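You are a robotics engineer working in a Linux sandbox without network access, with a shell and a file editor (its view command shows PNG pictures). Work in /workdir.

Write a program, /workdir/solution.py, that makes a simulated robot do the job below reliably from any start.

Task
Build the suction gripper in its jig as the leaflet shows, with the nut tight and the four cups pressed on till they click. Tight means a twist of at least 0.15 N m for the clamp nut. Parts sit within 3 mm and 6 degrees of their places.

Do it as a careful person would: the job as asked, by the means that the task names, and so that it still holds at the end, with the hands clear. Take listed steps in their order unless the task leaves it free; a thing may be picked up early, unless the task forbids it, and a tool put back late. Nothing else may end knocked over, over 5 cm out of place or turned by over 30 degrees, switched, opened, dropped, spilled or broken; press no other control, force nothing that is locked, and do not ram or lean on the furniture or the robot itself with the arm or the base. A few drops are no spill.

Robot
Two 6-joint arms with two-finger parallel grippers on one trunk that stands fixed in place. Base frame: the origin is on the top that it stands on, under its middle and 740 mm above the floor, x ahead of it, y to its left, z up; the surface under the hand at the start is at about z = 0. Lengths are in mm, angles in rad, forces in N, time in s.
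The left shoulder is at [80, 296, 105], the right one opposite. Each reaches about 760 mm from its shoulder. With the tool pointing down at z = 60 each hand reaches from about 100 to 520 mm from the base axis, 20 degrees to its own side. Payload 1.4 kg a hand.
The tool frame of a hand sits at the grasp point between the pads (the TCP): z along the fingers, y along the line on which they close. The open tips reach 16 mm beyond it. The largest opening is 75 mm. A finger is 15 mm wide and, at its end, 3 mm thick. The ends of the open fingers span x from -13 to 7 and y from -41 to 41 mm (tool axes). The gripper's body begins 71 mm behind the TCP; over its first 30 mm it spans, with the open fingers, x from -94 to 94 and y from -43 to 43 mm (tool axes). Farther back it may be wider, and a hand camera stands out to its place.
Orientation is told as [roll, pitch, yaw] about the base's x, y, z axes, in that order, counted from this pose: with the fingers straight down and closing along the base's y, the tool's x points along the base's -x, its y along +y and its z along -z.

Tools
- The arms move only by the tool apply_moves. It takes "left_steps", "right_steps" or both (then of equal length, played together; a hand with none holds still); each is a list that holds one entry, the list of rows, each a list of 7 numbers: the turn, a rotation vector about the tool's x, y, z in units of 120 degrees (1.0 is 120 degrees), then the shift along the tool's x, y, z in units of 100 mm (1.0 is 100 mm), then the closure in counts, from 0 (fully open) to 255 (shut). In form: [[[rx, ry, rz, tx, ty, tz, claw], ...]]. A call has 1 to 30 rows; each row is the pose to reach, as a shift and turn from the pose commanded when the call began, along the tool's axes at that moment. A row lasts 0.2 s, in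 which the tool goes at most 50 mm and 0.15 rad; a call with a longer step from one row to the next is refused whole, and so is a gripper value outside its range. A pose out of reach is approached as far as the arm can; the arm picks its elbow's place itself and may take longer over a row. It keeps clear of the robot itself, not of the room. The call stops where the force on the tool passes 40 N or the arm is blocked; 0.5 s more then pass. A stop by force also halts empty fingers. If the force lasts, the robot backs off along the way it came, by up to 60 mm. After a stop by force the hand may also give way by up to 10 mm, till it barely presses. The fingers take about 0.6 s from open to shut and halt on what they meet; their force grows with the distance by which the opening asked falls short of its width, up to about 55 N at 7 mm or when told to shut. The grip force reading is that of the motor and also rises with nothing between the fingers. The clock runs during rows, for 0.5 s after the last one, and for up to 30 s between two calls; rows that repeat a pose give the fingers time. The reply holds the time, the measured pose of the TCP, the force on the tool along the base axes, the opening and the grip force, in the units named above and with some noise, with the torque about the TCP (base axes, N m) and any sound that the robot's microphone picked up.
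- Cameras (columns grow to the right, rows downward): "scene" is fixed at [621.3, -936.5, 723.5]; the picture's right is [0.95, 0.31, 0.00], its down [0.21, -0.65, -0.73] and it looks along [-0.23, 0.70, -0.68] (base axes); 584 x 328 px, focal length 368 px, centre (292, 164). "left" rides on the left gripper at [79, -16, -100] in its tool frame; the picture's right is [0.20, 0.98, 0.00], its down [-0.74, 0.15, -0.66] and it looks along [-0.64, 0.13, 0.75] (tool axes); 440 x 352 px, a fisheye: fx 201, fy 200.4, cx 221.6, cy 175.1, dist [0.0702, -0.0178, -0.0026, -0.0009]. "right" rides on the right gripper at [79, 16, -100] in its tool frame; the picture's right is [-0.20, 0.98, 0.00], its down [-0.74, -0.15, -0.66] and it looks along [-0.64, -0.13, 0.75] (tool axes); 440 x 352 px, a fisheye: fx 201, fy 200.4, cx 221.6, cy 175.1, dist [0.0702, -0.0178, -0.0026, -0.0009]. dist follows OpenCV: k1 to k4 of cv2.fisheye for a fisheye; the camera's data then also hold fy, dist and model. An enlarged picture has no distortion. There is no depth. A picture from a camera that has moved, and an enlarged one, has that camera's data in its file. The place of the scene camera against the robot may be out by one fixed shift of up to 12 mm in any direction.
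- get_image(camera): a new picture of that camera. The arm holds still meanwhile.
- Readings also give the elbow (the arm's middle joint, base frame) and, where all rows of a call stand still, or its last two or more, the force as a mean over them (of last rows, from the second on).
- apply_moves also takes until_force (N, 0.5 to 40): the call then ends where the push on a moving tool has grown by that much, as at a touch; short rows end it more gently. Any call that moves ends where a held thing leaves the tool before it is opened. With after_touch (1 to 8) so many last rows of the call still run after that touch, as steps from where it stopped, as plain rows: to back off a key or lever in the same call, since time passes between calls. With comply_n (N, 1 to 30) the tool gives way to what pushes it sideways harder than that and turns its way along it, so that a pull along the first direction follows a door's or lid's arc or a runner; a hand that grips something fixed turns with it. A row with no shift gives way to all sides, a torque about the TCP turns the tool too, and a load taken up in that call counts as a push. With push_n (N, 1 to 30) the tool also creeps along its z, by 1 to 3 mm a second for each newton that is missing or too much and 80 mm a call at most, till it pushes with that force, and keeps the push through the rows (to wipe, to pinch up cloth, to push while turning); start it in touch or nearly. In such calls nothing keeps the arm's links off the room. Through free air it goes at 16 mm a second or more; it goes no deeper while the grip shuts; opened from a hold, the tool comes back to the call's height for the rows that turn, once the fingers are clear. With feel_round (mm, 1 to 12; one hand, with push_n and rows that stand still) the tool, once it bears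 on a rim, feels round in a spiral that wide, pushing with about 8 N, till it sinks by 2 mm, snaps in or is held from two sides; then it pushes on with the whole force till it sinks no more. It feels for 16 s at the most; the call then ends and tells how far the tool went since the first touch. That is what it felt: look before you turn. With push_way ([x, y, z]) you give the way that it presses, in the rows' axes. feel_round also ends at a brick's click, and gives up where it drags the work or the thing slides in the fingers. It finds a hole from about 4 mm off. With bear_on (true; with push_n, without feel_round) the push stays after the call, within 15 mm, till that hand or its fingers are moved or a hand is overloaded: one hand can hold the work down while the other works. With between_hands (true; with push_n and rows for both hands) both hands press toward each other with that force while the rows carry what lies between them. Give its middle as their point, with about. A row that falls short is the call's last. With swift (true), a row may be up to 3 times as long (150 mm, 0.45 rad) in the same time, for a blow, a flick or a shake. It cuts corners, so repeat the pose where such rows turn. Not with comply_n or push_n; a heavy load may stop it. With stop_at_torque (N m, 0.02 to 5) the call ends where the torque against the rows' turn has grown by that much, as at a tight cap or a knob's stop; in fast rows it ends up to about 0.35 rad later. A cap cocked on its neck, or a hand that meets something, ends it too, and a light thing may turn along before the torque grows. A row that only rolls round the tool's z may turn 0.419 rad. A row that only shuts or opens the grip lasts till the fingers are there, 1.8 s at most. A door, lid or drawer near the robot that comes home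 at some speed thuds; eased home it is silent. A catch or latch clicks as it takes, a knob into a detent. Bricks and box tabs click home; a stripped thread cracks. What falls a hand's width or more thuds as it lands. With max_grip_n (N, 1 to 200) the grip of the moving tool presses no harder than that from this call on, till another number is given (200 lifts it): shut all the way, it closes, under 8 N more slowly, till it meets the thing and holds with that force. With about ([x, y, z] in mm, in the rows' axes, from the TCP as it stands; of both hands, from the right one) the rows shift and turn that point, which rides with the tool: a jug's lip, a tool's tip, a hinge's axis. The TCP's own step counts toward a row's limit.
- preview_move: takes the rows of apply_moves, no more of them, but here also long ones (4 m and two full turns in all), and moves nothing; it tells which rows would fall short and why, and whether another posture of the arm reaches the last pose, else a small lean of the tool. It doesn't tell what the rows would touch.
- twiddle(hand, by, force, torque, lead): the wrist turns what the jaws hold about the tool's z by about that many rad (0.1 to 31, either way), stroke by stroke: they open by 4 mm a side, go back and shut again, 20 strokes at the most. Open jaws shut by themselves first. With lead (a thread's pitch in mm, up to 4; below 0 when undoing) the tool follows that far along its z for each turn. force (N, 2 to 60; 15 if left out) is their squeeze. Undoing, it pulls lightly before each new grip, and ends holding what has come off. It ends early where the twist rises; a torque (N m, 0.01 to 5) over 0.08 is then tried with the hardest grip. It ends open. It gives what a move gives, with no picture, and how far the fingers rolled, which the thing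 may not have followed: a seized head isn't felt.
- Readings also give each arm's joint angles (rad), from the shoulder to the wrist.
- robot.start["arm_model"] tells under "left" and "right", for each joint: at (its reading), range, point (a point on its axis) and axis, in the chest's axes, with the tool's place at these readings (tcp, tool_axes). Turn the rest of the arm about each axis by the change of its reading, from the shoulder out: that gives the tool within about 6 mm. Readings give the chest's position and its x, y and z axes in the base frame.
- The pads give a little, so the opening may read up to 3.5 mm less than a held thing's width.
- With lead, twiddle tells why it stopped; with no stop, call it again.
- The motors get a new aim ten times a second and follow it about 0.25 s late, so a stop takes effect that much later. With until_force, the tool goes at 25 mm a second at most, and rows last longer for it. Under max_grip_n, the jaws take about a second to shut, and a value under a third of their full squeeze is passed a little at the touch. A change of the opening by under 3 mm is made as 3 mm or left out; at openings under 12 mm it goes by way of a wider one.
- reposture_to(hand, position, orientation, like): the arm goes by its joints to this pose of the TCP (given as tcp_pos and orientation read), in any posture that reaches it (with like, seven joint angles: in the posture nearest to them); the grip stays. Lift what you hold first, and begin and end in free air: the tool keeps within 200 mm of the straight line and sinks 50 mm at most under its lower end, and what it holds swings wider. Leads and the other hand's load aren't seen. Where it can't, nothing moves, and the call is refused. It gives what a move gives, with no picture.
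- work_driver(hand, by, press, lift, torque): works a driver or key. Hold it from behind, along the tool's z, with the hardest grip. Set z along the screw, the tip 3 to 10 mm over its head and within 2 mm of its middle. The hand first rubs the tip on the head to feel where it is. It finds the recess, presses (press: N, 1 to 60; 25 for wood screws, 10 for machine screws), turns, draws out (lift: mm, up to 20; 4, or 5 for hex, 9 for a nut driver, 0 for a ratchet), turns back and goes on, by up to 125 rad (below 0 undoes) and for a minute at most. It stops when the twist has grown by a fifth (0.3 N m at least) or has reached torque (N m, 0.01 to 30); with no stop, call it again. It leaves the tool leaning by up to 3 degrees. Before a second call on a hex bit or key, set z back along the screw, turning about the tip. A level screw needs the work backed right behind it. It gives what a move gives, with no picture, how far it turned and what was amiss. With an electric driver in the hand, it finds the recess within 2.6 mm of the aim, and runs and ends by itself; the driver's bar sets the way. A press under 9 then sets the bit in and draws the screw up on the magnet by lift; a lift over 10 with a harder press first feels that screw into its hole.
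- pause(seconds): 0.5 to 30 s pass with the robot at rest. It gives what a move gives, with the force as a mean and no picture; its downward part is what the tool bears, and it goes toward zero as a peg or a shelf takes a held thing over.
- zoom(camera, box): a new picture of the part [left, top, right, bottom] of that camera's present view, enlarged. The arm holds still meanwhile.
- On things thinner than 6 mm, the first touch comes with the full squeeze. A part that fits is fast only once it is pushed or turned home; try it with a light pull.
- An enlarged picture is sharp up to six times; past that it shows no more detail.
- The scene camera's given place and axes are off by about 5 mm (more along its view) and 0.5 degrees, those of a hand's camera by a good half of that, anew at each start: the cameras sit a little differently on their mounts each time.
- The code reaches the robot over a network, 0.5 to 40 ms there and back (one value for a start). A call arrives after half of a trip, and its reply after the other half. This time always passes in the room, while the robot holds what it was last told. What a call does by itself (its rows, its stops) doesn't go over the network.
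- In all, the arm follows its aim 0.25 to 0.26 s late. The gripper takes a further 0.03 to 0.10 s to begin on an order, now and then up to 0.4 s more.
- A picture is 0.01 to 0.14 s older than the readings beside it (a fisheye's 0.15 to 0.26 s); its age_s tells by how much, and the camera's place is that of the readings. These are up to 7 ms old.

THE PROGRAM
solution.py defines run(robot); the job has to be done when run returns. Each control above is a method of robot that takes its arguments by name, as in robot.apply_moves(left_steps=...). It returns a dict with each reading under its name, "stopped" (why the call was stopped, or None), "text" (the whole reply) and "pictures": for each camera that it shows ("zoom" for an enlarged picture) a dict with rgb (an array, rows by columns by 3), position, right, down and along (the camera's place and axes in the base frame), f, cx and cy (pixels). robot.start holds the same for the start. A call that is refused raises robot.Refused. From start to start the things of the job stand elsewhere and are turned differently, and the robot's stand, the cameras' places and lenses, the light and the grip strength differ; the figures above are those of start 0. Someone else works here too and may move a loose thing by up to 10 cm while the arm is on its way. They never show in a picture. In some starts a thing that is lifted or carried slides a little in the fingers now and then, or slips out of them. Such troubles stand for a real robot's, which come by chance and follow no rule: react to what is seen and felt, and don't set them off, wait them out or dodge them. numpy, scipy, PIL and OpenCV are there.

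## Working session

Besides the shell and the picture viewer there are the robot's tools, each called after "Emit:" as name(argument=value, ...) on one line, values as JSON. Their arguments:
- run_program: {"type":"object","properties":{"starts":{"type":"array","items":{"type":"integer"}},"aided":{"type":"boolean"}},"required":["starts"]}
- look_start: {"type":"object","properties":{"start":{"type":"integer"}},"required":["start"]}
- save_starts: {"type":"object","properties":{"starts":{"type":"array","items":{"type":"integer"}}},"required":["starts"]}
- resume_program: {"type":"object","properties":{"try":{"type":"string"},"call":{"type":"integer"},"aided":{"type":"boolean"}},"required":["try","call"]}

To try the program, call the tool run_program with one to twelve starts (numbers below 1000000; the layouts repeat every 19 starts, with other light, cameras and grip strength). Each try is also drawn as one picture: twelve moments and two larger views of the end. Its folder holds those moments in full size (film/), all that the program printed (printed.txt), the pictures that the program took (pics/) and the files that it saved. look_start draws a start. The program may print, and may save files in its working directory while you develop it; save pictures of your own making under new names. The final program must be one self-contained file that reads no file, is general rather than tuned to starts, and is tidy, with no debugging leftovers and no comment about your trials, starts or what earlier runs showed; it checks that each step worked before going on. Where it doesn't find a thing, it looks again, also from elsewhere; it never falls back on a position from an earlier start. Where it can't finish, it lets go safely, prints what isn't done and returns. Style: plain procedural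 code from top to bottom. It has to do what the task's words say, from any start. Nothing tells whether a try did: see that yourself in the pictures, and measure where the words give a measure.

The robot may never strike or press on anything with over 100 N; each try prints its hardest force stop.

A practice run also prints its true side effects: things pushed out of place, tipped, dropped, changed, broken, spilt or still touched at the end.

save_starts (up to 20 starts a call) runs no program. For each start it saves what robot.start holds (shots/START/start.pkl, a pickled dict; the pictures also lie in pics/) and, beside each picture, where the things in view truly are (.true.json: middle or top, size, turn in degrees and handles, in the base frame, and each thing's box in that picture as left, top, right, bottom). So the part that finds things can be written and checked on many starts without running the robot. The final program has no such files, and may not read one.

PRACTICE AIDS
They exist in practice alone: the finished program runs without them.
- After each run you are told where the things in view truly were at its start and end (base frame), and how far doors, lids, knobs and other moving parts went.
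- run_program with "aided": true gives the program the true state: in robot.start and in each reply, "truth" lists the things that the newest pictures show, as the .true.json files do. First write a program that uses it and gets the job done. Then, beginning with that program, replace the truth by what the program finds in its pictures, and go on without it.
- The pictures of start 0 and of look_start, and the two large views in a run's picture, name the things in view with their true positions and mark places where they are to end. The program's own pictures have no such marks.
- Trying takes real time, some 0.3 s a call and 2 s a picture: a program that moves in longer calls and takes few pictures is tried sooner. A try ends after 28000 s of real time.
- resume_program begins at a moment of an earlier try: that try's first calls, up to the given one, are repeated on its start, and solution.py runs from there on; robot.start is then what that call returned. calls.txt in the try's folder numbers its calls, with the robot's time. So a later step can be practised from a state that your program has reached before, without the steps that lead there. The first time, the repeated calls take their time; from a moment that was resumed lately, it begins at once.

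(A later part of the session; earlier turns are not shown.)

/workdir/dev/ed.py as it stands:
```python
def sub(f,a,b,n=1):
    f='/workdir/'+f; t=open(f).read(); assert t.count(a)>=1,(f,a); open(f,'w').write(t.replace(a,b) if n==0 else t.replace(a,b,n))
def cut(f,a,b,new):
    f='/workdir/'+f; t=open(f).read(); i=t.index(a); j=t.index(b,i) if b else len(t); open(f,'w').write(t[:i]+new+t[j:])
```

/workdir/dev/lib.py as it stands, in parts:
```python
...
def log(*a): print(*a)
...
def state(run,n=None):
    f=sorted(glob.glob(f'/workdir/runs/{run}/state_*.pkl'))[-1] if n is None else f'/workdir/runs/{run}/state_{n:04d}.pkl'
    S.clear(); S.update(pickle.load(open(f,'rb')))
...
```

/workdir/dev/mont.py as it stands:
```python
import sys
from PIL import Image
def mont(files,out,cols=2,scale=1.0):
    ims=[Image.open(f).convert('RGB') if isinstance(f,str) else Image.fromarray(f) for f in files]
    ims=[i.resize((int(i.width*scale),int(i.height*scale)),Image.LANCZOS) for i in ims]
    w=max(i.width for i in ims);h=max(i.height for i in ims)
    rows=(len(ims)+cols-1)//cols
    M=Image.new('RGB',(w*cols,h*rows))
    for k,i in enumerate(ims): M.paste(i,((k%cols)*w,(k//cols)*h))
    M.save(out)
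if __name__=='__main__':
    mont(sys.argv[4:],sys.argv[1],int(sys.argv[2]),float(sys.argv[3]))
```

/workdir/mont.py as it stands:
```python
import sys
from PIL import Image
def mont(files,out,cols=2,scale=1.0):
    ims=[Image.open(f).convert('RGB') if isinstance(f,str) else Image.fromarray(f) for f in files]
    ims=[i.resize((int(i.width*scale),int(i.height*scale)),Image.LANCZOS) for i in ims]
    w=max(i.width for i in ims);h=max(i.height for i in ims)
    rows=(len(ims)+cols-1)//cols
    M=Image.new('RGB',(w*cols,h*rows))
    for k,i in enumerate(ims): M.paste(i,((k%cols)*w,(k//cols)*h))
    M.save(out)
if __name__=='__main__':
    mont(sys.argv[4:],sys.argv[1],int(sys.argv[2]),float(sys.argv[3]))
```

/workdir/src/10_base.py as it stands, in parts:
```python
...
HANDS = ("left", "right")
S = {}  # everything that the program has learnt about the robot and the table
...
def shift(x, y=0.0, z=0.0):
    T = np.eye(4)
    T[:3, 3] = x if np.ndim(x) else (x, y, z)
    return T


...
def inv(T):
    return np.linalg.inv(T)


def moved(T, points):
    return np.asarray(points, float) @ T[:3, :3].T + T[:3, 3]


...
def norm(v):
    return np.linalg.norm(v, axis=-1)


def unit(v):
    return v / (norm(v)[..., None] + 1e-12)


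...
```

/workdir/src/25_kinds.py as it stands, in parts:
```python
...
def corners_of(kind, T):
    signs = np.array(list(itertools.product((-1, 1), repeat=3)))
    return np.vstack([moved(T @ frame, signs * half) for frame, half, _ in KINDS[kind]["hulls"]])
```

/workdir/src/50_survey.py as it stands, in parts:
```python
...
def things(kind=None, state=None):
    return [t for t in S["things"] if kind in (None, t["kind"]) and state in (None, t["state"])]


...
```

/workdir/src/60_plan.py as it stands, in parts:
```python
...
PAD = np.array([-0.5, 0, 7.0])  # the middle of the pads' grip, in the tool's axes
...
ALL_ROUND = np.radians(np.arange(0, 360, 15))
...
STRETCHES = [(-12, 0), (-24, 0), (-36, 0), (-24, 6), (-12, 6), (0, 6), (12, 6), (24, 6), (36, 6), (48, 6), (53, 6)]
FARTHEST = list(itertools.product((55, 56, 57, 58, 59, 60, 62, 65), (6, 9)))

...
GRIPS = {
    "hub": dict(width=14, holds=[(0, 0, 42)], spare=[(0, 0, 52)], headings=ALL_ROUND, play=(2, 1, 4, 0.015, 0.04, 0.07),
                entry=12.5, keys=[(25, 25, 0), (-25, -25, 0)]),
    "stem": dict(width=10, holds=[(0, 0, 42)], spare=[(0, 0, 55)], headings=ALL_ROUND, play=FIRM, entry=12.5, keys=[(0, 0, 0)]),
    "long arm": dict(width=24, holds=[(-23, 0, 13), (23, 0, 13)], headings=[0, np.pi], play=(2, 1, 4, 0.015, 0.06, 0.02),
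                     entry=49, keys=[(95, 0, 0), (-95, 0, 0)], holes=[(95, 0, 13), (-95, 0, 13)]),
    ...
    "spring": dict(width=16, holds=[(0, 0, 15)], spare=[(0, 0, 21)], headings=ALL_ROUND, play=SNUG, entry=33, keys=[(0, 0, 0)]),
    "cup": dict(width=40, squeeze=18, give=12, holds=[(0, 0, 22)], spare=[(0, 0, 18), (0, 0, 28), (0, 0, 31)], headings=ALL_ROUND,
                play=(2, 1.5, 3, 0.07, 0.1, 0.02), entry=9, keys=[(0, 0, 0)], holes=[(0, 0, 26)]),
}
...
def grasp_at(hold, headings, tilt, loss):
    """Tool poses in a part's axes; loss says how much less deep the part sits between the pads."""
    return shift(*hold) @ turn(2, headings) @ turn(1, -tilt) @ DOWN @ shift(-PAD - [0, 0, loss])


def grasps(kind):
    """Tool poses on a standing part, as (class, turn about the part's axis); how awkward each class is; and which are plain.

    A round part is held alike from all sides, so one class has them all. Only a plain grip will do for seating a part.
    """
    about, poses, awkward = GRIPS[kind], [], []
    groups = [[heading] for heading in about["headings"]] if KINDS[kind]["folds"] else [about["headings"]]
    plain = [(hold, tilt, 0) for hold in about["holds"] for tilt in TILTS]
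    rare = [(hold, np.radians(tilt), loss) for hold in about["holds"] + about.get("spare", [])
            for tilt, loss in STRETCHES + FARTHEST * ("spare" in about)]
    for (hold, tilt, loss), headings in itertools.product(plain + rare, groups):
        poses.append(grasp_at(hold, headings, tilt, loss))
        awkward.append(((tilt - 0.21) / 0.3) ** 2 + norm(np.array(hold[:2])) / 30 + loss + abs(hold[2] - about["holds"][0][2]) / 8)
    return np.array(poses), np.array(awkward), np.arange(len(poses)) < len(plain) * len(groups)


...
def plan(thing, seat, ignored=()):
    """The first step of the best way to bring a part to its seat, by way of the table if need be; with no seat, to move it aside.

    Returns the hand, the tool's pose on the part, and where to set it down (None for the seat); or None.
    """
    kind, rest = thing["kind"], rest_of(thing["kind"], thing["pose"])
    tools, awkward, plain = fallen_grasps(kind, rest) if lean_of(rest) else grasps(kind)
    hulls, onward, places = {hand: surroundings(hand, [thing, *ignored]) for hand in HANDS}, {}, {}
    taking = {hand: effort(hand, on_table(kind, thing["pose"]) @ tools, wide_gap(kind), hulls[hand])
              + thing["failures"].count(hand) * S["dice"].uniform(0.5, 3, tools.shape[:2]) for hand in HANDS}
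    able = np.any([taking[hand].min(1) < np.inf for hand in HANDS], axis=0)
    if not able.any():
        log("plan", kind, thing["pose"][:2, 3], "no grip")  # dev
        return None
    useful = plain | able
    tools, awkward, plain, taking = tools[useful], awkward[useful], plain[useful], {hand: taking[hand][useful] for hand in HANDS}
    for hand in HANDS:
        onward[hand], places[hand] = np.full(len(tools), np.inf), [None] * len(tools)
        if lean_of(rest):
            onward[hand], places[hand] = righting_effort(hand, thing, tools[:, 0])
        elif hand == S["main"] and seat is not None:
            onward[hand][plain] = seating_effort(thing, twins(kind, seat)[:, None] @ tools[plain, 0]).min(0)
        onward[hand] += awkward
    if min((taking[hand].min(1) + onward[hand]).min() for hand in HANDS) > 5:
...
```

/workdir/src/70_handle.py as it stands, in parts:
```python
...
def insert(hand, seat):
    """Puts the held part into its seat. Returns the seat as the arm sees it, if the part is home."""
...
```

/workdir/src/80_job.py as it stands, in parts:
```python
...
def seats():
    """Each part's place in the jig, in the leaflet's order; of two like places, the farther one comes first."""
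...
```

```bash
cd /workdir && cat src/70_handle*
```

```text
# ------------------------------------------------------------ handling parts

ASIDE = [(0, 0)] + [(r * np.cos(2.4 * k), r * np.sin(2.4 * k)) for k, r in enumerate(np.linspace(1.1, 2, 4))]
THREAD = 7.5  # how far the nut has to be screwed down


def middle_of(thing):
    return moved(thing["pose"], KINDS[thing["kind"]]["middle"])


def seen_at(thing, T):
    """Notes a loose part's pose, keeping its own axes as nearly as they were."""
    resting = on_table(thing["kind"], nearest_twin(thing["kind"], T, thing["pose"]))
    thing["pose"] = shift(0, 0, np.clip(T[2, 3] - resting[2, 3], -3, 3)) @ resting


def relocate(hand, picture, thing, reach, farthest):
    """Fits a loose part within reach (mm) of where it was last seen, or else seeks it farther round. Returns whether it shows."""
    kind, hiding = thing["kind"], bodies(hand, but=[thing])
    standing, share, T = refit(picture, kind, on_table(kind, thing["pose"]), hiding, reach)
    log("   relocate", kind, round(float(standing), 2), round(float(share), 2), T[:3, 3] - thing["pose"][:3, 3], round(wrap(yaw_of(T) - yaw_of(thing["pose"])), 3), round(picture["f"]))  # dev
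    if reach > 20 or share < 0.6: show(kind, picture, [(KINDS[kind]["shape"], T)], hiding)  # dev
    there = share > 0.55 or (kind == "spring" and standing > 0.3 and scale_at(picture, T[:3, 3]) < 1)
    found = [T] if there else spot(hand, picture, kind, middle_of(thing)[:2], farthest, 1, [thing])
    if not there: log("   lost", kind, [T[:2, 3] - thing["pose"][:2, 3] for T in found])  # dev
    if found:
        seen_at(thing, found[0])
        thing["strayed"] |= not there
    return bool(found)


def relocate_leaflet(hand, picture):
    """Corrects the leaflet's place, if enough of it shows."""
    leaflet = things("leaflet")[0]
    px = scale_at(picture, leaflet["pose"][:3, 3])
    T, share, count, _ = fit_pose([picture], KINDS["leaflet"]["shape"], leaflet["pose"], [3, 5, 0.5, 0.002, 0.002, 0.005],
                                  bodies(hand, but=[leaflet]), np.geomspace(np.clip(20 * px, 6, 25), 3, 5))
    if share > 0.7 and count > 30:
        log("   leaflet", round(float(share), 2), count, milli(inv(leaflet["pose"]) @ T))  # dev
        leaflet["pose"] = on_table("leaflet", T)
        place_wall()


def review(hand, target):
    """Checks the part under the hand and those round it, which may have been moved. Returns whether it was found."""
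    picture = peek(hand, middle_of(target), 140)
    relocate_leaflet(hand, picture)
    for thing in sorted(things(state="loose"), key=lambda thing: norm(middle_of(thing) - middle_of(target))):
        marks = pixels(picture, corners_of(thing["kind"], thing["pose"]))
        shown = sampled(open_view(picture, bodies(hand, but=[thing])), marks).mean() > 0.6
        if thing is target or (shown and norm(middle_of(thing) - middle_of(target)) < 130):
            if not relocate(hand, picture, thing, 18, 125) and thing is target:
                return False
    return True


def measure(hand, thing):
    """Takes a close-up of a loose part; returns whether it shows.

    Its size in the picture tells how far off it is, and so how high over the table the arm truly is.
    """
    arm, kind = S[hand], thing["kind"]
    picture, hiding = peek(hand, corners_of(kind, thing["pose"]), 16), bodies(hand, but=[thing])
    if thing["strayed"] and "falls" in KINDS[kind]:
        _, share, T = refit_fallen(picture, kind, thing["pose"], hiding)
        seen_at(thing, T if share > 0.6 else thing["pose"])
    if not relocate(hand, picture, thing, 21, 30):
        return False
    thing["strayed"] = False
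    T, share, _ = fine_fit(picture, kind, thing["pose"], hiding)
    log("   measure", kind, round(float(share), 2), T[:3, 3] - thing["pose"][:3, 3], "z", round(T[2, 3], 2), round(np.degrees(lean_of(T))))  # dev
    show("measure " + kind, picture, [(KINDS[kind]["shape"], T)], bodies(hand, but=[thing]))  # dev
    if share > 0.6:
        seen = inv(picture["pose"]) @ T
        if "rough" not in KINDS[kind] and lean_of(T) < 0.1:
            arm["levels"].append([*arm["q"], *seen[:3, 3]])
            learn_errors(hand)
        seen_at(thing, tool_at(hand) @ arm["lens"] @ seen)
    return True


def holding(hand):
    arm = S[hand]
    about = arm["load"] and GRIPS[arm["load"]["kind"]]
    return bool(about) and -5 - about.get("give", 0) < arm["gap"] + 1.5 - about["width"] < 5


def set_gap(hand, gap, squeeze=200):
    """Opens or shuts the fingers; a soft squeeze takes its time."""
    for _ in range(6):
        before = S[hand]["gap"]
        send(hand, [S[hand]["q"]] * (2 if squeeze == 200 else 5), gap, max_grip_n=squeeze)
        if squeeze == 200 or abs(S[hand]["gap"] - before) < 0.5:
            break


def rise(hand, height):
    return glide(hand, above(hand, tool_at(hand), height, S[hand]["gap"]))


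def still_fits(hand, thing, grasp, gap, planned):
    """Whether the tool can go on to a grasp that was planned for another pose of the part."""
    T = on_table(thing["kind"], thing["pose"]) @ grasp
    change = vector(inv(planned) @ T)
    return norm(change[:3]) < 25 and norm(change[3:]) < 0.3 and effort(hand, T, gap, surroundings(hand, [thing])) < np.inf


def approach(hand, thing, grasp, gap):
    """Holds the hand over a loose part and measures that, from high up and again from just over it.

    Returns whether the tool can go to grasp, in the part's axes.
    """
    T, S["handled"] = thing["pose"] @ grasp, True
    high = 108 - T[2, 3]
    low = corners_of(thing["kind"], thing["pose"])[:, 2].max() + 10 - clearance(T[None], gripper_balls(hand, gap), [])[1][0]
    if not go_to(hand, angles_for(hand, above(hand, T, high, gap)), gap):
        return False
    if not (review(hand, thing) and measure(hand, thing)):
        forget(thing)
        return False
    if not still_fits(hand, thing, grasp, gap, T):
        return False
    T = thing["pose"] @ grasp
    glide(hand, above(hand, T, high, gap))
    if low < high - 15 and len(thing["failures"]) < 3:
        glide(hand, above(hand, T, low, gap))
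        if not (measure(hand, thing) and still_fits(hand, thing, grasp, gap, T)):
            log("SECOND LOOK FAILED", thing["kind"])  # dev
            rise(hand, high - low)
            return False
        log("   second", thing["pose"] @ grasp[:, 3] - T[:, 3])  # dev
        if norm(thing["pose"] @ grasp[:, 3] - T[:, 3]) > 4:
            glide(hand, above(hand, thing["pose"] @ grasp, low, gap))
    return True


def grab(hand, thing, grasp):
    """Comes down on a part, shuts the fingers and lifts it. Returns whether it is held."""
    arm, kind, T = S[hand], thing["kind"], thing["pose"] @ grasp
    glide(hand, above(hand, T, 10, wide_gap(kind)))
    if settle(hand, T, 3, 1.2, PAD[None], rounds=4) > 5:
        log("NOT THERE")  # dev
        rise(hand, 80)
        return False
    sink_to(hand, T[2, 3])
    seen = inv(tool_at(hand)) @ thing["pose"]  # dev
    set_gap(hand, 0, GRIPS[kind].get("squeeze", 200))
    arm["load"], thing["state"] = thing, "held"
    arm["grip"] = arm["taken"] = squared(kind, inv(tool_at(hand)) @ thing["pose"])
    log("   closed", arm["gap"], milli(seen @ grasp), milli(arm["grip"] @ grasp))  # dev
    if holding(hand):
        rise(hand, 40)
    if not holding(hand):
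        log("   NOT HELD", arm["gap"])  # dev
        arm["load"], thing["state"] = None, "loose"
        set_gap(hand, wide_gap(kind))
        rise(hand, 60)
    return holding(hand)


def handiness(hand, thing, poses):
    """How well a part can be got at in each pose, which is best at a middling reach and far from other things; and its room there."""
    middles = (poses @ [*KINDS[thing["kind"]]["middle"], 1])[:, :3]
    room = np.minimum(clearance(poses, load_balls(thing["kind"], np.eye(4)), all_hulls([thing]), 50.0)[0], table_room(middles) + 50)
    return 1.5 * room - np.abs(norm(middles[:, :2] - S[hand]["base"][:2]) - 330), room


def dragged(hand, thing, tool, way):
    """Moves the tool along a way, with the part at its tips, for as long as all stays clear and that helps.

    Returns how much handier the part then lies, the tool's poses, and the part's last pose.
    """
    tools, poses = np.array([shift(4 * k * way) @ tool for k in range(29)]), [thing["pose"]]
    for tip in (tools[:-1] @ [*TIP, 1])[:, :3]:
        lever = (tip - moved(poses[-1], KINDS[thing["kind"]]["middle"])) * [1, 1, 0]
        poses.append(shift(tip + 4 * way) @ turn(2, np.cross(lever, way)[2] / (0.4 * lever @ lever + 50)) @ shift(-tip) @ poses[-1])
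    q, (merit, room) = angles_for(hand, tools), handiness(hand, thing, np.array(poses))
    rooms = np.array([clearance(tools, gripper_balls(hand, 0), surroundings(hand, [thing]), 9.0)[0],
                      np.minimum(own_room(hand, np.nan_to_num(q), 0), 4), np.minimum(room, 5)])
    clear = np.all(rooms > rooms[:, :1] - 1, axis=0) & in_range(q)
    last = merit[:max(np.argmin([*clear, False]), 1)].argmax()
    return merit[last] - merit[0], tools[:last + 1], poses[last]


def rakings(hand, thing, holes):
    """The likeliest of many random ways to move a part with the shut fingertips: by one of its holes, or with none, from behind.

    Returns the cost, the tool's pose and the direction of each.
    """
    dice, T, middle, count = S["dice"], on_table(thing["kind"], thing["pose"]), middle_of(thing) * [1, 1, 0], 8000
    ways, tilt, roll = turn(2, dice.uniform(0, 2 * np.pi, count))[:, :3, 0], 1.13 * dice.random(count) ** 0.5, dice.uniform(-1.7, 1.7, count)
    heading = np.arctan2(*(middle - S[hand]["base"])[1::-1]) + dice.normal(0, 1, count) * np.maximum(1.2 - tilt, 0.12)
    tools = turn(2, heading) @ turn(1, -tilt) @ DOWN @ turn(2, roll)
    if holes:
        tips, awkward = moved(T, dice.choice(holes, count)), np.abs(roll) + 4 * (tilt < 0.6)  # upright tips may wedge in a hole
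    else:
        behind = dice.uniform(-4, 25, count)
        tips = middle + [0, 0, 4] - ways * (behind + ((middle - corners_of(thing["kind"], T)) @ ways.T).max(0))[:, None]
        awkward = 2 + 3 * np.abs(np.sum(tools[:, :3, 0] * ways, 1)) + behind / 15
    tools[:, :3, 3] = tips - tools[:, :3, :3] @ TIP
    cost = effort(hand, tools, 0, surroundings(hand, [thing] if holes else [])) + tilt + awkward
    able = np.flatnonzero(cost < np.inf)
    promise = handiness(hand, thing, np.array([shift(50 * way) for way in ways[able]]).reshape(-1, 4, 4) @ T)[0]
    return [(cost[k], tools[k], ways[k]) for k in able[np.argsort(cost[able] - promise / 10)[:60]]]


def rake(thing):
    """Draws a part that can't be gripped where it lies to a better place. Returns whether there was a way."""
    hand, T = min(HANDS, key=lambda hand: norm(middle_of(thing)[:2] - S[hand]["base"][:2])), on_table(thing["kind"], thing["pose"])
    holes = [] if lean_of(T) else GRIPS[thing["kind"]].get("holes", [])
    choices = rakings(hand, thing, []) + (rakings(hand, thing, holes) if holes else [])
    gains = [dragged(hand, thing, tool, way)[0] for _, tool, way in choices]
    best = min((k for k, gain in enumerate(gains) if gain > 12), key=lambda k: choices[k][0] - gains[k] / 15, default=None)
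    if best is None:
        return False
    grasp, way = inv(T) @ choices[best][1], choices[best][2]
    log("rake", thing["kind"], "cost", round(choices[best][0], 1), "gain", round(gains[best]), "tip", moved(choices[best][1], TIP) - middle_of(thing), "way", way, "tilt", round(np.degrees(np.pi - lean_of(choices[best][1]))))  # dev
    if approach(hand, thing, grasp, 0):
        _, path, pose = dragged(hand, thing, thing["pose"] @ grasp, way)
        glide(hand, above(hand, path[0], 14, 0))
        if len(path) > 1 and settle(hand, shift(-way) @ path[0], 5, 1.2, TIP[None], rounds=4) < 4:
            sink_to(hand, path[0, 2, 3])
            follow(hand, np.vstack([S[hand]["q"], angles_for(hand, path[1:])]), lead=bearing(hand, TIP, [0, 0, -2]))
            log("   raked", moved(tool_at(hand), TIP) - moved(path[0], TIP), S[hand]["force"])  # dev
            thing.update(pose=pose, strayed=True)
        rise(hand, 90)
        if not review(hand, thing):
            forget(thing)
    return True


def squared(kind, grip):
    """A part's pose in the tool's axes after the pads have centred it and turned it square to themselves."""
    own = moved(inv(grip), PAD)
    closing = grip[1, :3] * [1, 1, 0]
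    if len(GRIPS[kind]["headings"]) == 2:
        closing = np.round(closing)
    closing = unit(closing)
    pivot = moved(grip, own - closing * (own @ closing))
    R = motion([0, 0, 0, *np.cross(grip[:3, :3] @ closing, [0, 1, 0])])
    return shift(pivot * [1, 0, 1]) @ R @ shift(-pivot) @ grip


def let_go(hand, state, pose):
    """Opens the fingers and lifts them clear of the part, which is now at pose."""
    arm, thing = S[hand], S[hand]["load"]
    set_gap(hand, narrow_gap(thing["kind"]))
    arm["load"] = None
    thing.update(state=state, pose=pose)
    rise(hand, max(corners_of(thing["kind"], pose)[:, 2].max() + 32 - tool_at(hand)[2, 3], 25))
    reset_aim(hand)


def put(hand, place):
    """Sets the held part down on the table."""
    arm, kind = S[hand], S[hand]["load"]["kind"]
    places = twins(kind, place)
    cost = effort(hand, shift(0, 0, 3) @ places @ inv(arm["grip"]), wide_gap(kind), surroundings(hand))
    place = places[cost.argmin()]
    if cost.min() == np.inf or not go_to(hand, angles_for(hand, above(hand, place @ inv(arm["grip"]), 60, arm["gap"]))) or not holding(hand):
        return False
    check_grip(hand, peek(hand, corners_of(kind, tool_at(hand) @ arm["grip"]), 25))
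    T = place @ inv(arm["grip"])
    glide(hand, above(hand, T, 4, arm["gap"]))
    glide(hand, shift(0, 0, -2) @ T, step=3)
    log("   put", milli(inv(T @ arm["grip"]) @ tool_at(hand) @ arm["grip"]))  # dev
    let_go(hand, "loose", on_table(kind, tool_at(hand) @ arm["grip"]))
    return True


def built_shape():
    jig = S["jig"]["pose"]
    return KINDS["jig"]["shape"] + [part for thing in things(state="built") if thing["kind"] != "spring"
                                    for part in placed(KINDS[thing["kind"]]["shape"], inv(jig) @ thing["pose"])]


def check_grip(hand, picture):
    """Measures how the held part sits in the fingers.

    Unless the picture clearly shows that it has slid or turned, it still sits nearly as it was taken.
    """
    arm, kind, tool = S[hand], S[hand]["load"]["kind"], tool_at(hand)
    if arm["gap"] < GRIPS[kind]["width"] - 5:  # it is squeezed out of shape
        return
    hiding, known, shape = bodies(hand, but=[arm["load"]]), tool @ arm["taken"], KINDS[kind]["shape"]
    pad, play = shift(moved(tool, PAD)) @ turn(2, np.arctan2(-tool[0, 1], tool[1, 1])), np.array(GRIPS[kind]["play"])
    depths = np.arange(3, corners_of(kind, known)[:, 2].max() - moved(tool, TIP)[2], 3)
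    turns = [pad @ turn(axis, k * play[3 + axis]) @ inv(pad) for axis in np.flatnonzero(play[3:] > 0.05) for k in (1, -1, 2, -2)]
    coarse = fit_pose([picture], shape, known, play, hiding, narrowing(picture, kind, known, 4), pad)[0]
    slid, merit = known, 0.0
    for start in [tool @ arm["grip"], coarse, *np.array([shift(0, 0, -depth) for depth in (*depths, -3, -6)] + turns) @ known]:
        if merit < 0.7:
            fit = fit_pose([picture], shape, start, play, hiding, [], pad, finish=narrowing(picture, kind, known, 2.5))
            slid, merit = fit[:2] if fit[1] > merit + 0.1 else (slid, merit)
    T, share, _, _ = fit_pose([picture], shape, known, [0.25, 0.15, 0.25, 0.002, 0.003, 0.003], hiding, [], pad,
                              0.5 * vector(inv(pad) @ slid @ inv(known) @ pad), finish=narrowing(picture, kind, known, 1.3))
    log("   loose", round(float(merit), 2), milli(inv(pad) @ slid @ inv(known) @ pad))  # dev
    S["loose"] = merit, share, milli(inv(pad) @ slid @ inv(known) @ pad)  # dev
    if merit > max(share + 0.15, 0.5):
        log("SLID", kind, round(float(share), 2), round(float(merit), 2), milli(inv(pad) @ slid @ inv(known) @ pad))  # dev
        T, share, arm["taken"] = slid, merit, inv(tool) @ nearest_twin(kind, slid, known)
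    log("   in hand", round(float(share), 2), milli(inv(pad) @ T @ inv(known) @ pad), round(picture["f"]))  # dev
    if share > 0.5:
        arm["grip"] = inv(tool) @ nearest_twin(kind, T, known)


def seat_in(hand, picture, seat):
    """Measures the jig, with what is built in it, in a picture. Returns the seat as this arm now sees it."""
    jig, px = S["jig"]["pose"], scale_at(picture, seat[:3, 3])
    hiding = bodies(hand, but=[S["jig"], *[thing for thing in things(state="built") if thing["kind"] != "spring"]])
    seen, share, count, doubt = fit_pose([picture], built_shape(), jig, [2, 2, 0.7, 0.003, 0.003, 0.006], hiding,
                                         [max(3 * px, 5), max(1.5 * px, 4)], shift(seat[:3, 3]), finish=[max(px, 3), 2.5])
    log("   jig", round(float(share), 2), count, milli(inv(shift(seat[:3, 3])) @ seen @ inv(jig) @ shift(seat[:3, 3])), np.sqrt(np.diag(doubt))[:3])  # dev
    S["seen"] = seen  # dev
    return seen @ inv(jig) @ seat if share > 0.4 and count > 15 else seat


def aim_at(hand, seat):
    """Measures the held part and the jig in one picture. Returns the seat as this arm now sees it."""
    arm, kind = S[hand], S[hand]["load"]["kind"]
    picture = peek(hand, np.vstack([corners_of(kind, tool_at(hand) @ arm["grip"]), moved(seat, GRIPS[kind]["keys"])]), 14)
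    check_grip(hand, picture)
    seen = seat_in(hand, picture, seat)
    show("aim " + kind, picture, [(built_shape(), S["seen"]), (KINDS[kind]["shape"], tool_at(hand) @ arm["grip"])], [(fingers(arm["gap"]), tool_at(hand))])  # dev
    return seen


def inspect(hand, thing):
    """Looks at a part that has been let go in its seat. Returns how far it stands over that; None if it doesn't show there."""
    kind, seat = thing["kind"], thing["pose"]
    for margin in (25, 50, 80):
        picture = peek(hand, corners_of(kind, seat), margin)
        seen, hiding, best = seat_in(hand, picture, seat), bodies(hand, but=[thing]), (None, 0.0)
        for height in [0, -2, *np.arange(3, GRIPS[kind]["entry"] + 1, 3)]:
            if best[1] < 0.7:
                fit = fit_pose([picture], KINDS[kind]["shape"], shift(0, 0, height) @ seen, [1, 1, 2, 0.01, 0.01, 0.02], hiding, [],
                               finish=narrowing(picture, kind, seen, 2.5))
                best = fit[:2] if fit[1] > best[1] + 0.15 else best
        if best[1] > 0: log("   inspect", kind, round(float(best[1]), 2), milli(inv(seen) @ best[0]))  # dev
        show("inspect " + kind, picture, [(KINDS[kind]["shape"], best[0] if best[1] else seen)], hiding)  # dev
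        if best[1] > 0.5 and ((inv(seen) @ best[0])[2, 3] < 3 or margin == 80):
            return (inv(seen) @ best[0])[2, 3]
        rise(hand, 15)
    return None


def over(hand, seat):
    """Where the held part is, in the axes of its seat."""
    return inv(seat) @ tool_at(hand) @ S[hand]["grip"]


def line_up(hand, seat, aside):
    """Holds the part just over its seat, so that sinking brings it to the mouth.

    Returns the seat as the arm sees it; None if the part is gone or can't be brought there.
    """
    arm, about = S[hand], GRIPS[S[hand]["load"]["kind"]]
    for look in range(4):
        if not holding(hand):
            return None
        seen = aim_at(hand, seat)
        meeting, keys = shift(*aside, about["entry"] - 0.5) @ seen @ inv(arm["grip"]), moved(arm["grip"], about["keys"])
        log("   miss", round(miss_of(hand, meeting, keys), 2))  # dev
        if look == 3 or (look and miss_of(hand, meeting, keys) < 0.5 + 0.2 * look):
            break
        if look == 0:
            glide(hand, shift(0, 0, 12) @ meeting, step=8)
        settle(hand, meeting, 7, 0.5, keys)
    log("   hover", milli(over(hand, seen)), arm["force"])  # dev
    return seen if miss_of(hand, meeting, keys) < 2.5 else None


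def work_down(hand, seen, height):
    """Lets the part down to a height over its seat, shaking it where it catches. Returns whether it got there."""
    sides = [1.3, 2.0, 2.6]
    while holding(hand) and norm(over(hand, seen)[:2, 3]) < 6:
        before = over(hand, seen)[2, 3]
        if before <= height or not sides:
            return before <= height
        wiggle(hand, S[hand]["grip"][:3, 3], 2.5, sides[0], 150)
        log("   wiggled", milli(over(hand, seen)), S[hand]["force"])  # dev
        if over(hand, seen)[2, 3] > before - 1:
            sides.pop(0)
    return False


def lower_in(hand, seen):
    """Lowers a part that is lined up. Returns whether it is home, or for the nut, on its thread."""
    arm, kind = S[hand], S[hand]["load"]["kind"]
    entry = GRIPS[kind]["entry"]
    sink(hand, over(hand, seen)[2, 3] - entry + 6)
    log("   sunk", milli(over(hand, seen)), arm["force"])  # dev
    if kind == "nut":
        wiggle(hand, arm["grip"][:3, 3], 2.5, 1.3, 150)
        log("   wiggled", milli(over(hand, seen)), arm["force"])  # dev
        return abs(over(hand, seen)[2, 3] - THREAD) < 2.5 and norm(over(hand, seen)[:2, 3]) < 4
    if not work_down(hand, seen, entry - 4):
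        return False
    glide(hand, shift(0, 0, -3) @ seen @ inv(arm["grip"]), step=4)
    log("   down", milli(over(hand, seen)), arm["force"])  # dev
    return work_down(hand, seen, 3.5 if kind == "cup" else 2)


def insert(hand, seat):
    """Puts the held part into its seat. Returns the seat as the arm sees it, if the part is home."""
    arm, kind = S[hand], S[hand]["load"]["kind"]
    entry = GRIPS[kind]["entry"]
    cost = seating_effort(arm["load"], shift(0, 0, 3) @ twins(kind, seat) @ inv(arm["grip"]))
    seat = twins(kind, seat)[cost.argmin()]
    if cost.min() == np.inf or not go_to(hand, angles_for(hand, above(hand, shift(0, 0, entry) @ seat @ inv(arm["grip"]), 30, arm["gap"]))):
        return None
    for aside in ASIDE:
        seen = line_up(hand, seat, aside)
        if seen is None or lower_in(hand, seen):
            return seen
        log("RETRY", kind)  # dev
        glide(hand, shift(0, 0, entry + 15 - over(hand, seen)[2, 3]) @ tool_at(hand), step=8)
    return None
```

```bash
cd /workdir && cat src/75_fasten*; cat dev/debug.py; cat dev/f.sh; cat dev/sum.sh
```

```text
# ---------------------------------------------------------- the nut, the cups

PITCH = 1.25


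def circle(hand, seat, height, drop=0.0):
    """Joint angles that take the upright tool clockwise round the nut, as far as the wrist allows."""
    way = seat[:2, 3] - S[hand]["base"][:2]
    turns, hold = np.linspace(-2, 2, 33), GRIPS["nut"]["holds"][0][2]
    tools = np.array([upright(*seat[:2, 3], np.arctan2(way[1], way[0]) - a, seat[2, 3] + hold + height - drop * a / 4)
                      @ DOWN @ shift(-PAD + [1.5, 0, 0]) for a in turns])
    path = angles_for(hand, tools)
    room, _ = clearance(tools, gripper_balls(hand, 45), surroundings(hand, things(state="built") + [S["jig"]]))
    return path[in_range(path, 0.05) & (room > 5)]


def twist_home(hand):
    """Twists the nut with over twice what is asked. Returns whether it stands still under that."""
    arm = S[hand]
    set_gap(hand, 0)
    for _ in range(14):
        q = arm["q"]
        order = q + bearing(hand, PAD, [0, 0, 0], -620)
        send(hand, [*np.linspace(q, order, 3), *[order] * 4])
        log("   twist", (arm["q"] - q) * 1000, arm["torque"], arm["gap"])  # dev
        tight = abs(arm["q"][5] - q[5]) < 0.012 and abs(arm["torque"][2]) > 0.2 and holding(hand)
        if tight or arm["q"][5] > 1.9:
            break
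    send(hand, [arm["q"]] * 2)
    return tight


def tighten(hand, seat):
    """Screws the held nut down, stroke by stroke. Returns whether it is tight."""
    arm, height, snug = S[hand], THREAD, False
    for _ in range(20):
        if snug and twist_home(hand):
            return True
        set_gap(hand, 0, 18)
        if not holding(hand):
            return False
        path, heading, before = circle(hand, seat, height + 0.5, PITCH * 4 / (2 * np.pi)), yaw_of(tool_at(hand)), len(S["heard"])
        follow(hand, np.vstack([arm["q"], path[path[:, 5] > arm["q"][5] + 0.05]]), lead=bearing(hand, PAD, [0, 0, -2]), stop_at_torque=0.2)
        height = max(height - PITCH * ((heading - yaw_of(tool_at(hand)) + 0.3) % (2 * np.pi) - 0.3) / (2 * np.pi), 0)
        snug = "torque grew" in S["heard"][before:] or height == 0
        log("   stroke", round(height, 1), snug, arm["gap"], moved(inv(seat) @ tool_at(hand), PAD), arm["torque"])  # dev
        if not snug or arm["q"][5] > 1.3:
            set_gap(hand, 42)
            path = circle(hand, seat, height + 0.5)[::-1]
            follow(hand, np.vstack([arm["q"], path[path[:, 5] < arm["q"][5]]]))
    return False


def press_home(hand, since):
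    """Pushes the held cup down, harder each time. Returns whether it has clicked."""
    arm = S[hand]
    for push in (19, 26, 32, 36):
        q = arm["q"]
        down = q + lag(q, SHOULDER) + bearing(hand, arm["grip"][:3, 3], [0, 0, -push])
        send(hand, [*np.linspace(q, down, 4)[1:], down, down, *np.linspace(down, q, 3)[1:], q])
        if re.search("snap|click", S["heard"][since:]):
            return True
    return False


np.set_printoptions(precision=2, suppress=True, linewidth=250)
import time, pickle
T0 = time.time()
def log(*a):
    with open("log.txt", "a") as f:
        print("%4.0f %4.0f #%d" % (time.time() - T0, S.get("t", 0), S.get("calls", 0)), *a, file=f)
def show(name, p, drawn, others=()):
    im = (255 * (np.clip(p["rgb"], 0, 255) / 255.) ** 0.65).astype(np.uint8)
    for i, (sh, T) in enumerate(drawn):
        pts, n, ch = outline(p, sh, T, list(others) + [b for j, b in enumerate(drawn) if j != i], 400, True)
        if not len(pts): continue
        uv = pixels(p, moved(T, pts)); off, st = matches(p, uv, n, None, 2.5)
        for u, o, s in zip(uv, off, st):
            cv2.circle(im, tuple((u * 16).round().astype(int)), 13, (0, 255, 0) if abs(o) < 1.2 and s > 1.8 else (255, 0, 255), -1, cv2.LINE_AA, 4)
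    cv2.putText(im, "#%d %s" % (S.get("calls", 0), name), (4, 14), 0, .5, (255, 255, 0))
    cv2.imwrite("v%04d_%s.jpg" % (S.get("calls", 0), name.replace(" ", "_")), im[..., ::-1])
def data(*a):
    with open("data.pkl", "ab") as f: pickle.dump((S.get("calls", 0),) + a, f)
def milli(T): return vector(T) * [1, 1, 1, 1000, 1000, 1000]
def resume(robot, file):
    S.update(pickle.load(open(file, "rb"))); S["robot"] = Counted(robot)
def checkpoint(name):
    bare = lambda p: {k: v for k, v in p.items() if k not in ("rgb", "balanced", "planes", "tints")}
    keep = {k: (dict(v, fisheye=bare(v["fisheye"])) if k in HANDS else bare(v) if k == "scene" else v) for k, v in S.items() if k != "robot"}
    pickle.dump(keep, open("state_%04d.pkl" % S.get("calls", 0), "wb"))
    log("checkpoint", name)
class Counted:
    def __init__(self, robot): self.robot = robot; self.start = robot.start; self.Refused = robot.Refused
    def __getattr__(self, name):
        def call(**k):
            r = getattr(self.robot, name)(**k)
            S["calls"] = S.get("calls", 0) + 1
            if r.get("truth"): S["truth"] = r["truth"]
            if name in ("zoom", "get_image"):
                self.n = self.__dict__.get("n", 0) + 1
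                light = {k: ({a: (b if a != "sightings" else [{c: d for c, d in s.items() if c != "picture"} for s in b]) for a, b in v.items() if a != "fisheye"} if k in HANDS else v) for k, v in S.items() if k not in ("robot", "scene", "heard", "overview")}
                pickle.dump((self.n, light), open("meta_%04d.pkl" % S["calls"], "wb"))
            return r
        return call
class Stop(Exception): pass
f () 
{ 
    awk -v a=$2 -v b=$3 '{n=substr($3,2)+0} n>=a&&n<=b' runs/${R}_start$1/log.txt | grep -v "checkpoint\|relocate\| loose \| jig \|stock" | sed 's/  */ /g; s/\[ /[/g; s/^ //' | cut -d' ' -f3- | cut -c1-${4:-150}
}
g () 
{ 
    awk -v a=$2 -v b=$3 '{n=substr($3,2)+0} n>=a&&n<=b' runs/${R}_start$1/log.txt | grep "$4" | sed 's/  */ /g; s/\[ /[/g; s/^ //' | cut -d' ' -f3- | cut -c1-${5:-110}
}
#!/bin/bash
# sum.sh run [n]: notable lines of every start of a run
for d in /workdir/runs/$1_*; do echo "== $(basename $d) $(tail -1 $d/log.txt | awk '{print $1"s real",$2"s"}') $(tail -1 $d/printed.txt | cut -c1-100)"
grep -h "INSPECT\|UNLOAD\|FORGET\|HEARD\|RESYNC\|no way\|NOT HELD\|anchor\|to \[\|LOST\|RETRY\|NOT THERE\|raked" $d/log.txt | grep -v "heard: snap\|torque grew" | sed 's/  */ /g; s/^ //' | cut -d' ' -f3- | cut -c1-140 | uniq -f1 | head -${2:-8}; done
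```

```bash
cd /workdir && cat dev/lib.py && cat dev/plans.py | head -50 && cat dev/t_drop.py | head -60
```

```text
import glob,pickle,json,sys,os,time
for _f in sorted(glob.glob('/workdir/src/*.py')): exec(compile(open(_f).read(),_f,'exec'))
def log(*a): print(*a)
def show(*a): pass
def data(*a): pass
def milli(T): return vector(T) * [1, 1, 1, 1000, 1000, 1000]
from PIL import Image
sys.path.insert(0,'/workdir/dev')
from mont import mont
np.set_printoptions(precision=2,suppress=True,linewidth=200)
for _h,_y in (('left',300),('right',-300)): S.setdefault(_h,{})['base']=np.array([60,_y,105.])
def loadpic(f):
    p=json.load(open(f[:-4]+'.json')); p['rgb']=np.array(Image.open(f).convert('RGB')); return prepared(p)
def gam(im): return (255*(im/255.)**0.65).astype(np.uint8)
def overlay(p,bodies,others=(),k=2):
    im=cv2.resize(gam(p['rgb']),None,fx=k,fy=k,interpolation=cv2.INTER_CUBIC)
    for i,(sh,T) in enumerate(bodies):
        pts,n,ch=outline(p,sh,T,list(others)+[b for j,b in enumerate(bodies) if j!=i],2000,True)
        if not len(pts): continue
        uv=pixels(p,moved(T,pts)); off,st=matches(p,uv,n,None,2.5)
        for u,o,s in zip(uv,off,st):
            cv2.circle(im,tuple((((u+.5)*k-.5)*16).round().astype(int)),20,(0,255,0) if abs(o)<1.2 and s>1.8 else (255,0,255),-1,cv2.LINE_AA,4)
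    return im
def readT(r,h):
    T=np.eye(4); T[:3,:3]=Rotation.from_euler('xyz',r[h+'_orientation']).as_matrix()
    return shift(r[h+'_tcp_pos'])@T@DOWN
def cost(views,reach=3):
    tot=0;n=0
    for p,sh,T,others in views:
        pts,nr,ch=outline(p,sh,T,others,2000)
        if not len(pts): continue
        off,st=matches(p,pixels(p,moved(T,pts)),nr,ch,reach)
        tot+=np.sum(np.where(st>1.5,1-np.exp(-(off/(reach/2.5))**2),1)); n+=len(pts)
    return tot/n
def descend(f,x,steps,rounds=6,shrink=.6):
    x=np.array(x,float); steps=np.array(steps,float)*np.ones(len(x)); best=f(x)
    for r in range(rounds):
        for i in range(len(x)):
            if not steps[i]: continue
            for s in (1,-1):
                moved_=False
                while True:
                    y=x.copy(); y[i]+=s*steps[i]; c=f(y)
                    if c<best: best,x,moved_=c,y,True
                    else: break
                if moved_: break
        steps*=shrink
    return x,best
def rawpic(f):
    p=json.load(open(f[:-4]+'.json')); p['rgb']=np.array(Image.open(f).convert('RGB')); return p
class Replay:
    """gives back the pictures of a run from call n on"""
    def __init__(m,run,n): m.files=[f for f in sorted(glob.glob(f'/workdir/runs/{run}/pics/*.png')) if int(os.path.basename(f).split('_')[0])>=n]
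    def get_image(m,camera): return dict(pictures={camera:rawpic(m.files.pop(0))})
    def zoom(m,**k): return dict(pictures=dict(zoom=rawpic(m.files.pop(0))))
def state(run,n=None):
    f=sorted(glob.glob(f'/workdir/runs/{run}/state_*.pkl'))[-1] if n is None else f'/workdir/runs/{run}/state_{n:04d}.pkl'
    S.clear(); S.update(pickle.load(open(f,'rb')))
def moment(run,call,hand=None):
    """S as it was when that call's picture was taken, and the picture"""
    n,light=pickle.load(open(f'/workdir/runs/{run}/meta_{call:04d}.pkl','rb')); S.clear(); S.update(light)
    f=[f for f in sorted(glob.glob(f'/workdir/runs/{run}/pics/*.png'),key=lambda f:int(os.path.basename(f).split('_')[0])) if not os.path.basename(f).startswith('000')][n-1]
    p=prepared(rawpic(f)); hand=hand or S['working']
    if hand!='scene': p['pose']=tool_at(hand)@S[hand]['lens']
    return p
def records(run,kind=None):
    f=open(f'/workdir/runs/{run}/data.pkl','rb'); R=[]
    try:
        while True: R.append(pickle.load(f))
    except EOFError: return [r for r in R if kind in (None,r[1])]
from scipy.spatial import cKDTree
def pts_of(sh): E=np.vstack([s['edges'] for s in sh]); return E[:,:3]-E[:,12:]*[0,0,1]
def fit_dims(make,x0,sd,views,reaches=(6,5,4,3,3,2.5)):
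    """views: [picture, T, hiding, spread]; refines T in place, returns params"""
    x=np.array(x0,float); sd=np.ones(len(x))*sd; x0=x.copy()
    for reach in reaches:
        sh=make(*x); E=pts_of(sh); tree=cKDTree(E)
        dE=[]
        for i in range(len(x)):
            y=x.copy(); y[i]+=1e-5; dE.append((pts_of(make(*y))-E)/1e-5)
        H=np.diag(1/sd**2); g=(x-x0)/sd**2; tot=[]
        for v in views:
            p,T,hid,spread=v
            T=v[1]=fit_pose([p],sh,T,spread,hid,(),finish=(reach,))[0]
            pts,n,_=outline(p,sh,T,hid,faint=True); uv=pixels(p,moved(T,pts)); off,st=matches(p,uv,n,None,reach); idx=tree.query(pts)[1]
            Jx=np.array([np.sum((pixels(p,moved(T,pts+0.01*d[idx]))-uv)*n,1)/0.01 for d in dE])
            Jp=np.array([np.sum((pixels(p,moved(T@motion(e),pts))-uv)*n,1)/e.sum() for e in np.diag([.01]*3+[1e-4]*3)])
            w=np.clip((st-1)/3,0,1)/(1+(off/(0.35*reach))**2)**2
            A=np.linalg.inv((Jp*w)@Jp.T+np.diag(1/np.square(spread))); B=(Jx*w)@Jp.T
            H+=(Jx*w)@Jx.T-B@A@B.T; g+=(Jx*w)@-off-B@A@((Jp*w)@-off); tot.append(((abs(off)<1.2)&(st>1.8)).mean())
        x=x-np.linalg.solve(H,g)
    print('dims',x.round(2).tolist(),'+-',np.sqrt(np.diag(np.linalg.inv(H))).round(2).tolist(),'share',np.round(tot,2))
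    return x
def loose_view(run,call):
    p=moment(run,call); hand=S['working']; axis=rays_through(p,np.array(p['size'])/2.)
    th=min(things(state='loose'),key=lambda t:-unit(middle_of(t)-p['pose'][:3,3])@axis); kind=th['kind']
    hiding=bodies(hand,but=[th])
    T=on_table(settle_on_table(p,kind,slide(p,open_view(p,hiding),kind,th['pose'],15)[1],hiding,3,1)[0]); px=scale_at(p,T[:3,3])
    T=fit_pose([p],KINDS[kind]['shape'],T,[4,4,4,.004,.004,.05],hiding,(1.5*px,),shift(moved(T,KINDS[kind]['middle'])),finish=np.geomspace(1.2*px,2.5,4))[0]
    return kind,[p,T,hiding,[3,3,3,.002,.002,.02]]
def held_view(run,call):
    p=moment(run,call); hand=S['working']; arm=S[hand]; tool=tool_at(hand); kind=arm['load']['kind']; hiding=bodies(hand,but=[arm['load']])
    T=fit_pose([p],KINDS[kind]['shape'],tool@arm['grip'],[5,1,5,.015,.04,.02],hiding,(),tool@shift(PAD),finish=(12,8,5,3,2.5))[0]
    return kind,[p,T,hiding,[3,3,3,.02,.02,.02]]
def calls(run,pat): return [int(l.split('#')[1].split()[0]) for l in open(f'/workdir/runs/{run}/log.txt') if re.search(pat,l)]
def sheet(ims,cols=3,size=440):
    ims=[cv2.resize(i,(size,size),interpolation=cv2.INTER_AREA) for i in ims]; ims+=[ims[0]*0]*(-len(ims)%cols)
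    cv2.imwrite('/tmp/m.png',np.vstack([np.hstack(ims[i:i+cols]) for i in range(0,len(ims),cols)])[...,::-1])
exec(open('/workdir/dev/lib.py').read())
from multiprocessing import Pool
W=pickle.load(open('/workdir/dev/worlds2.pkl','rb'))
def world(s):
    state('037_start40'); S['things']=[]; w=list(W[s])
    if not any(k=='jig' for k,T in w): w+=[(k,T) for k,T in W[2] if k in('jig','leaflet','wall','mast')] if s not in (3,15) else [('mast',np.eye(4)),('jig',upright(330,100 if s==15 else -100,np.pi/2)),('wall',upright(760,0,-np.pi/2))]
    for h in HANDS: S[h]['lens']=S[h]['told lens']; adopt(h,np.zeros(19)); S[h]['load']=None; S[h]['q']=S[h]['rest']
    for k,T in w: add_thing(k,T,'loose' if k in GRIPS else 'fixed')
    S['jig']=things('jig')[0]; S['front']=S['jig']['pose']; S['main']=min(HANDS,key=lambda h:norm(S['jig']['pose'][:2,3]-S[h]['base'][:2]))
def one(s):
    global log
    out=[]; L=[]
    log=lambda *a: L.append(a)
    world(s); t=time.time()
    for kind,seat in seats():
        loose=sorted(things(kind,'loose'),key=lambda t:norm(t['pose'][:2,3]-S[S['main']]['base'][:2]))
        if not loose: continue
        for th in loose:
            step=plan(th,seat)
            if step: break
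        else: th=loose[0]
        xy=th['pose'][:2,3]
        if not step: out.append('**%s(%d,%d)'%(kind,*xy))
        elif step[2] is not None or L[-1][5]>6: out.append('%s(%d,%d)%s%s%.0f/t%d'%(kind,*xy,step[0][0],'>' if step[2] is not None else '=',L[-1][5],L[-1][7]))
        th.update(state='built',pose=seat)
    return '%d (%ds) '%(s,time.time()-t)+' '.join(out)
if __name__=='__main__':
    for l in Pool(4).imap(one,[int(a) for a in sys.argv[1:]] or range(19)): print(l)
real_plan = plan
def drop(kind, seat, rng):
    for thing in sorted(things(kind, "loose"), key=lambda thing: norm(thing["pose"][:2, 3] - S[S["main"]]["base"][:2])):
        step = real_plan(thing, seat)
        if step and approach(step[0], thing, step[1], wide_gap(kind)) and grab(step[0], thing, step[1]):
            hand = step[0]; arm = S[hand]
            places, tight = resting_places(thing, 200, np.eye(4))
            for place in places[np.argsort(tight + rng.uniform(0, .05, len(tight)))]:
                T = shift(0, 0, rng.uniform(50, 100)) @ place @ turn(1, rng.uniform(0.5, 1.3)) @ inv(arm["grip"])
                if effort(hand, T, 75, surroundings(hand)) < 4 and go_to(hand, angles_for(hand, T)):
                    break
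            log("DROP", kind, (tool_at(hand) @ arm["grip"])[:3, 3])
            set_gap(hand, 75); set_gap(hand, 0)
            unload(hand)
            return True
def run(robot):
    global plan
    robot = Counted(robot)
    begin(robot)
    print(survey())
    rng = np.random.default_rng(int(abs(robot.start["left_tcp_pos"][0]) * 10))
    def stop(thing, seat):
        fallen = [t for t in things(thing["kind"], "loose") if lean_of(t["pose"]) > 0.1]
        if not fallen and S.get("checked"):
            raise Stop
        S["checked"] = not fallen
        if not fallen:
            t = things(thing["kind"], "loose")[-1]; step = real_plan(t, seat)
            if step: approach(step[0], t, step[1], wide_gap(t["kind"])); rise(step[0], 50)
            return stop(thing, seat) if thing["kind"] not in missing() else None
        return real_plan(thing, seat) if thing is fallen[0] else None
    for kind in list(rng.permutation(["hub", "stem", "spring", "cup", "nut"])):
        kind = str(kind); seat = [s for k, s in seats() if k == kind][0]
        plan = real_plan
        checkpoint("drop " + kind)
        if drop(kind, seat, rng):
            search([kind])
            plan, S["checked"] = stop, False
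            try:
                if kind not in missing(): bring(kind, seat)
                log("RECOVERY FAILED", kind); print(kind, "failed")
            except Stop:
                log("RECOVERED", kind); print(kind, "ok")
    withdraw()
```

```bash
cd /workdir && cp -r src src_ctx13 && python3 - <<'EOF'
import sys; sys.path.insert(0,'/workdir/dev')
from ed import *
f='src/60_plan.py'
sub(f,"FARTHEST = list(itertools.product((55, 56, 57, 58, 59, 60, 62, 65), (6, 9)))","FARTHEST = list(itertools.product((50, 52, 54, 55, 56, 57, 58, 60, 62, 65), (0, 2, 4, 6, 9)))")
sub(f,"spare=[(0, 0, 18), (0, 0, 28), (0, 0, 31)], headings=ALL_ROUND,\n                play","spare=[(0, 0, z) for z in (18, 20, 25, 28, 31)], headings=ALL_ROUND,\n                play")
sub(f,'''    about, poses, awkward = GRIPS[kind], [], []
''','''    about, top, poses, awkward = GRIPS[kind], corners_of(kind, np.eye(4))[:, 2].max(), [], []
''')
sub(f,'''        poses.append(grasp_at(hold, headings, tilt, loss))
        awkward.append(((tilt - 0.21) / 0.3) ** 2 + norm(np.array(hold[:2])) / 30 + loss + abs(hold[2] - about["holds"][0][2]) / 8)
''','''        depth = PAD[2] + loss - (top - hold[2]) * np.cos(tilt)  # a part whose top is at the fingers' very ends squirts out
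        if depth < 13.2:
            poses.append(grasp_at(hold, headings, tilt, loss))
            awkward.append(((tilt - 0.21) / 0.3) ** 2 + norm(np.array(hold[:2])) / 30 + loss + abs(hold[2] - about["holds"][0][2]) / 8
                           + 3 * max(depth - 8, 0))
''')
sub(f,'''    able = np.any([taking[hand].min(1) < np.inf for hand in HANDS], axis=0)
    if not able.any():
        log("plan", kind, thing["pose"][:2, 3], "no grip")  # dev
        return None
    useful = plain | able
''','''    costs = np.array([taking[hand].min(1) + awkward for hand in HANDS])
    if costs.min() == np.inf:
        log("plan", kind, thing["pose"][:2, 3], "no grip")  # dev
        return None
    useful = plain | np.any(costs < np.sort(costs)[:, :30].max(1, keepdims=True), axis=0)
''')
EOF
cat > /tmp/far.py <<'EOF'
exec(open('/workdir/dev/lib.py').read())
run='046_start240'
ns=sorted(int(f[-8:-4]) for f in glob.glob(f'/workdir/runs/{run}/state_*.pkl'))
L=[l for l in open(f'/workdir/runs/{run}/log.txt') if 'checkpoint before' in l]
print(L[-1])
state(run,int(L[-1].split('#')[1].split()[0]))
kind,seat=seats()[-1]
for th in things('cup','loose'):
    for d in (0,5,-5,10):
        P=th['pose'].copy()
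        way=unit(P[:2,3]-min((S[h]['base'][:2] for h in HANDS),key=lambda b:norm(b-P[:2,3])))
        t2=dict(th,pose=shift(*(d*way))@P); S['things']=[t for t in S['things'] if t is not th and t.get('x')!=1]+[t2]; t2['x']=1
        t=time.time(); st=plan(t2,seat)
        if st:
            g=st[1]; print(d,'pad',moved(g,PAD),'rim depth',moved(inv(g),[0,0,31])[2],round(time.time()-t,1))
EOF
python3 /tmp/far.py
```

```text
1420 1311 #680 checkpoint before 16 cup

plan cup [ 739.65 -316.94] right cost 7.8 tilt 57 to [ 511.65 -399.57]
0 pad [ 0.  0. 31.] rim depth 7.0 11.6
plan cup [ 744.65 -317.06] right cost 7.6 tilt 57 to [ 485.28 -456.46]
5 pad [ 0.  0. 31.] rim depth 7.0 9.9
plan cup [ 734.66 -316.81] right cost 8.2 tilt 57 to [281.08  90.56]
-5 pad [ 0.  0. 31.] rim depth 7.0 12.1
plan cup [ 749.65 -317.18] right cost 7.7 tilt 57 to [250.48 111.96]
10 pad [ 0.  0. 31.] rim depth 7.0 9.8
```

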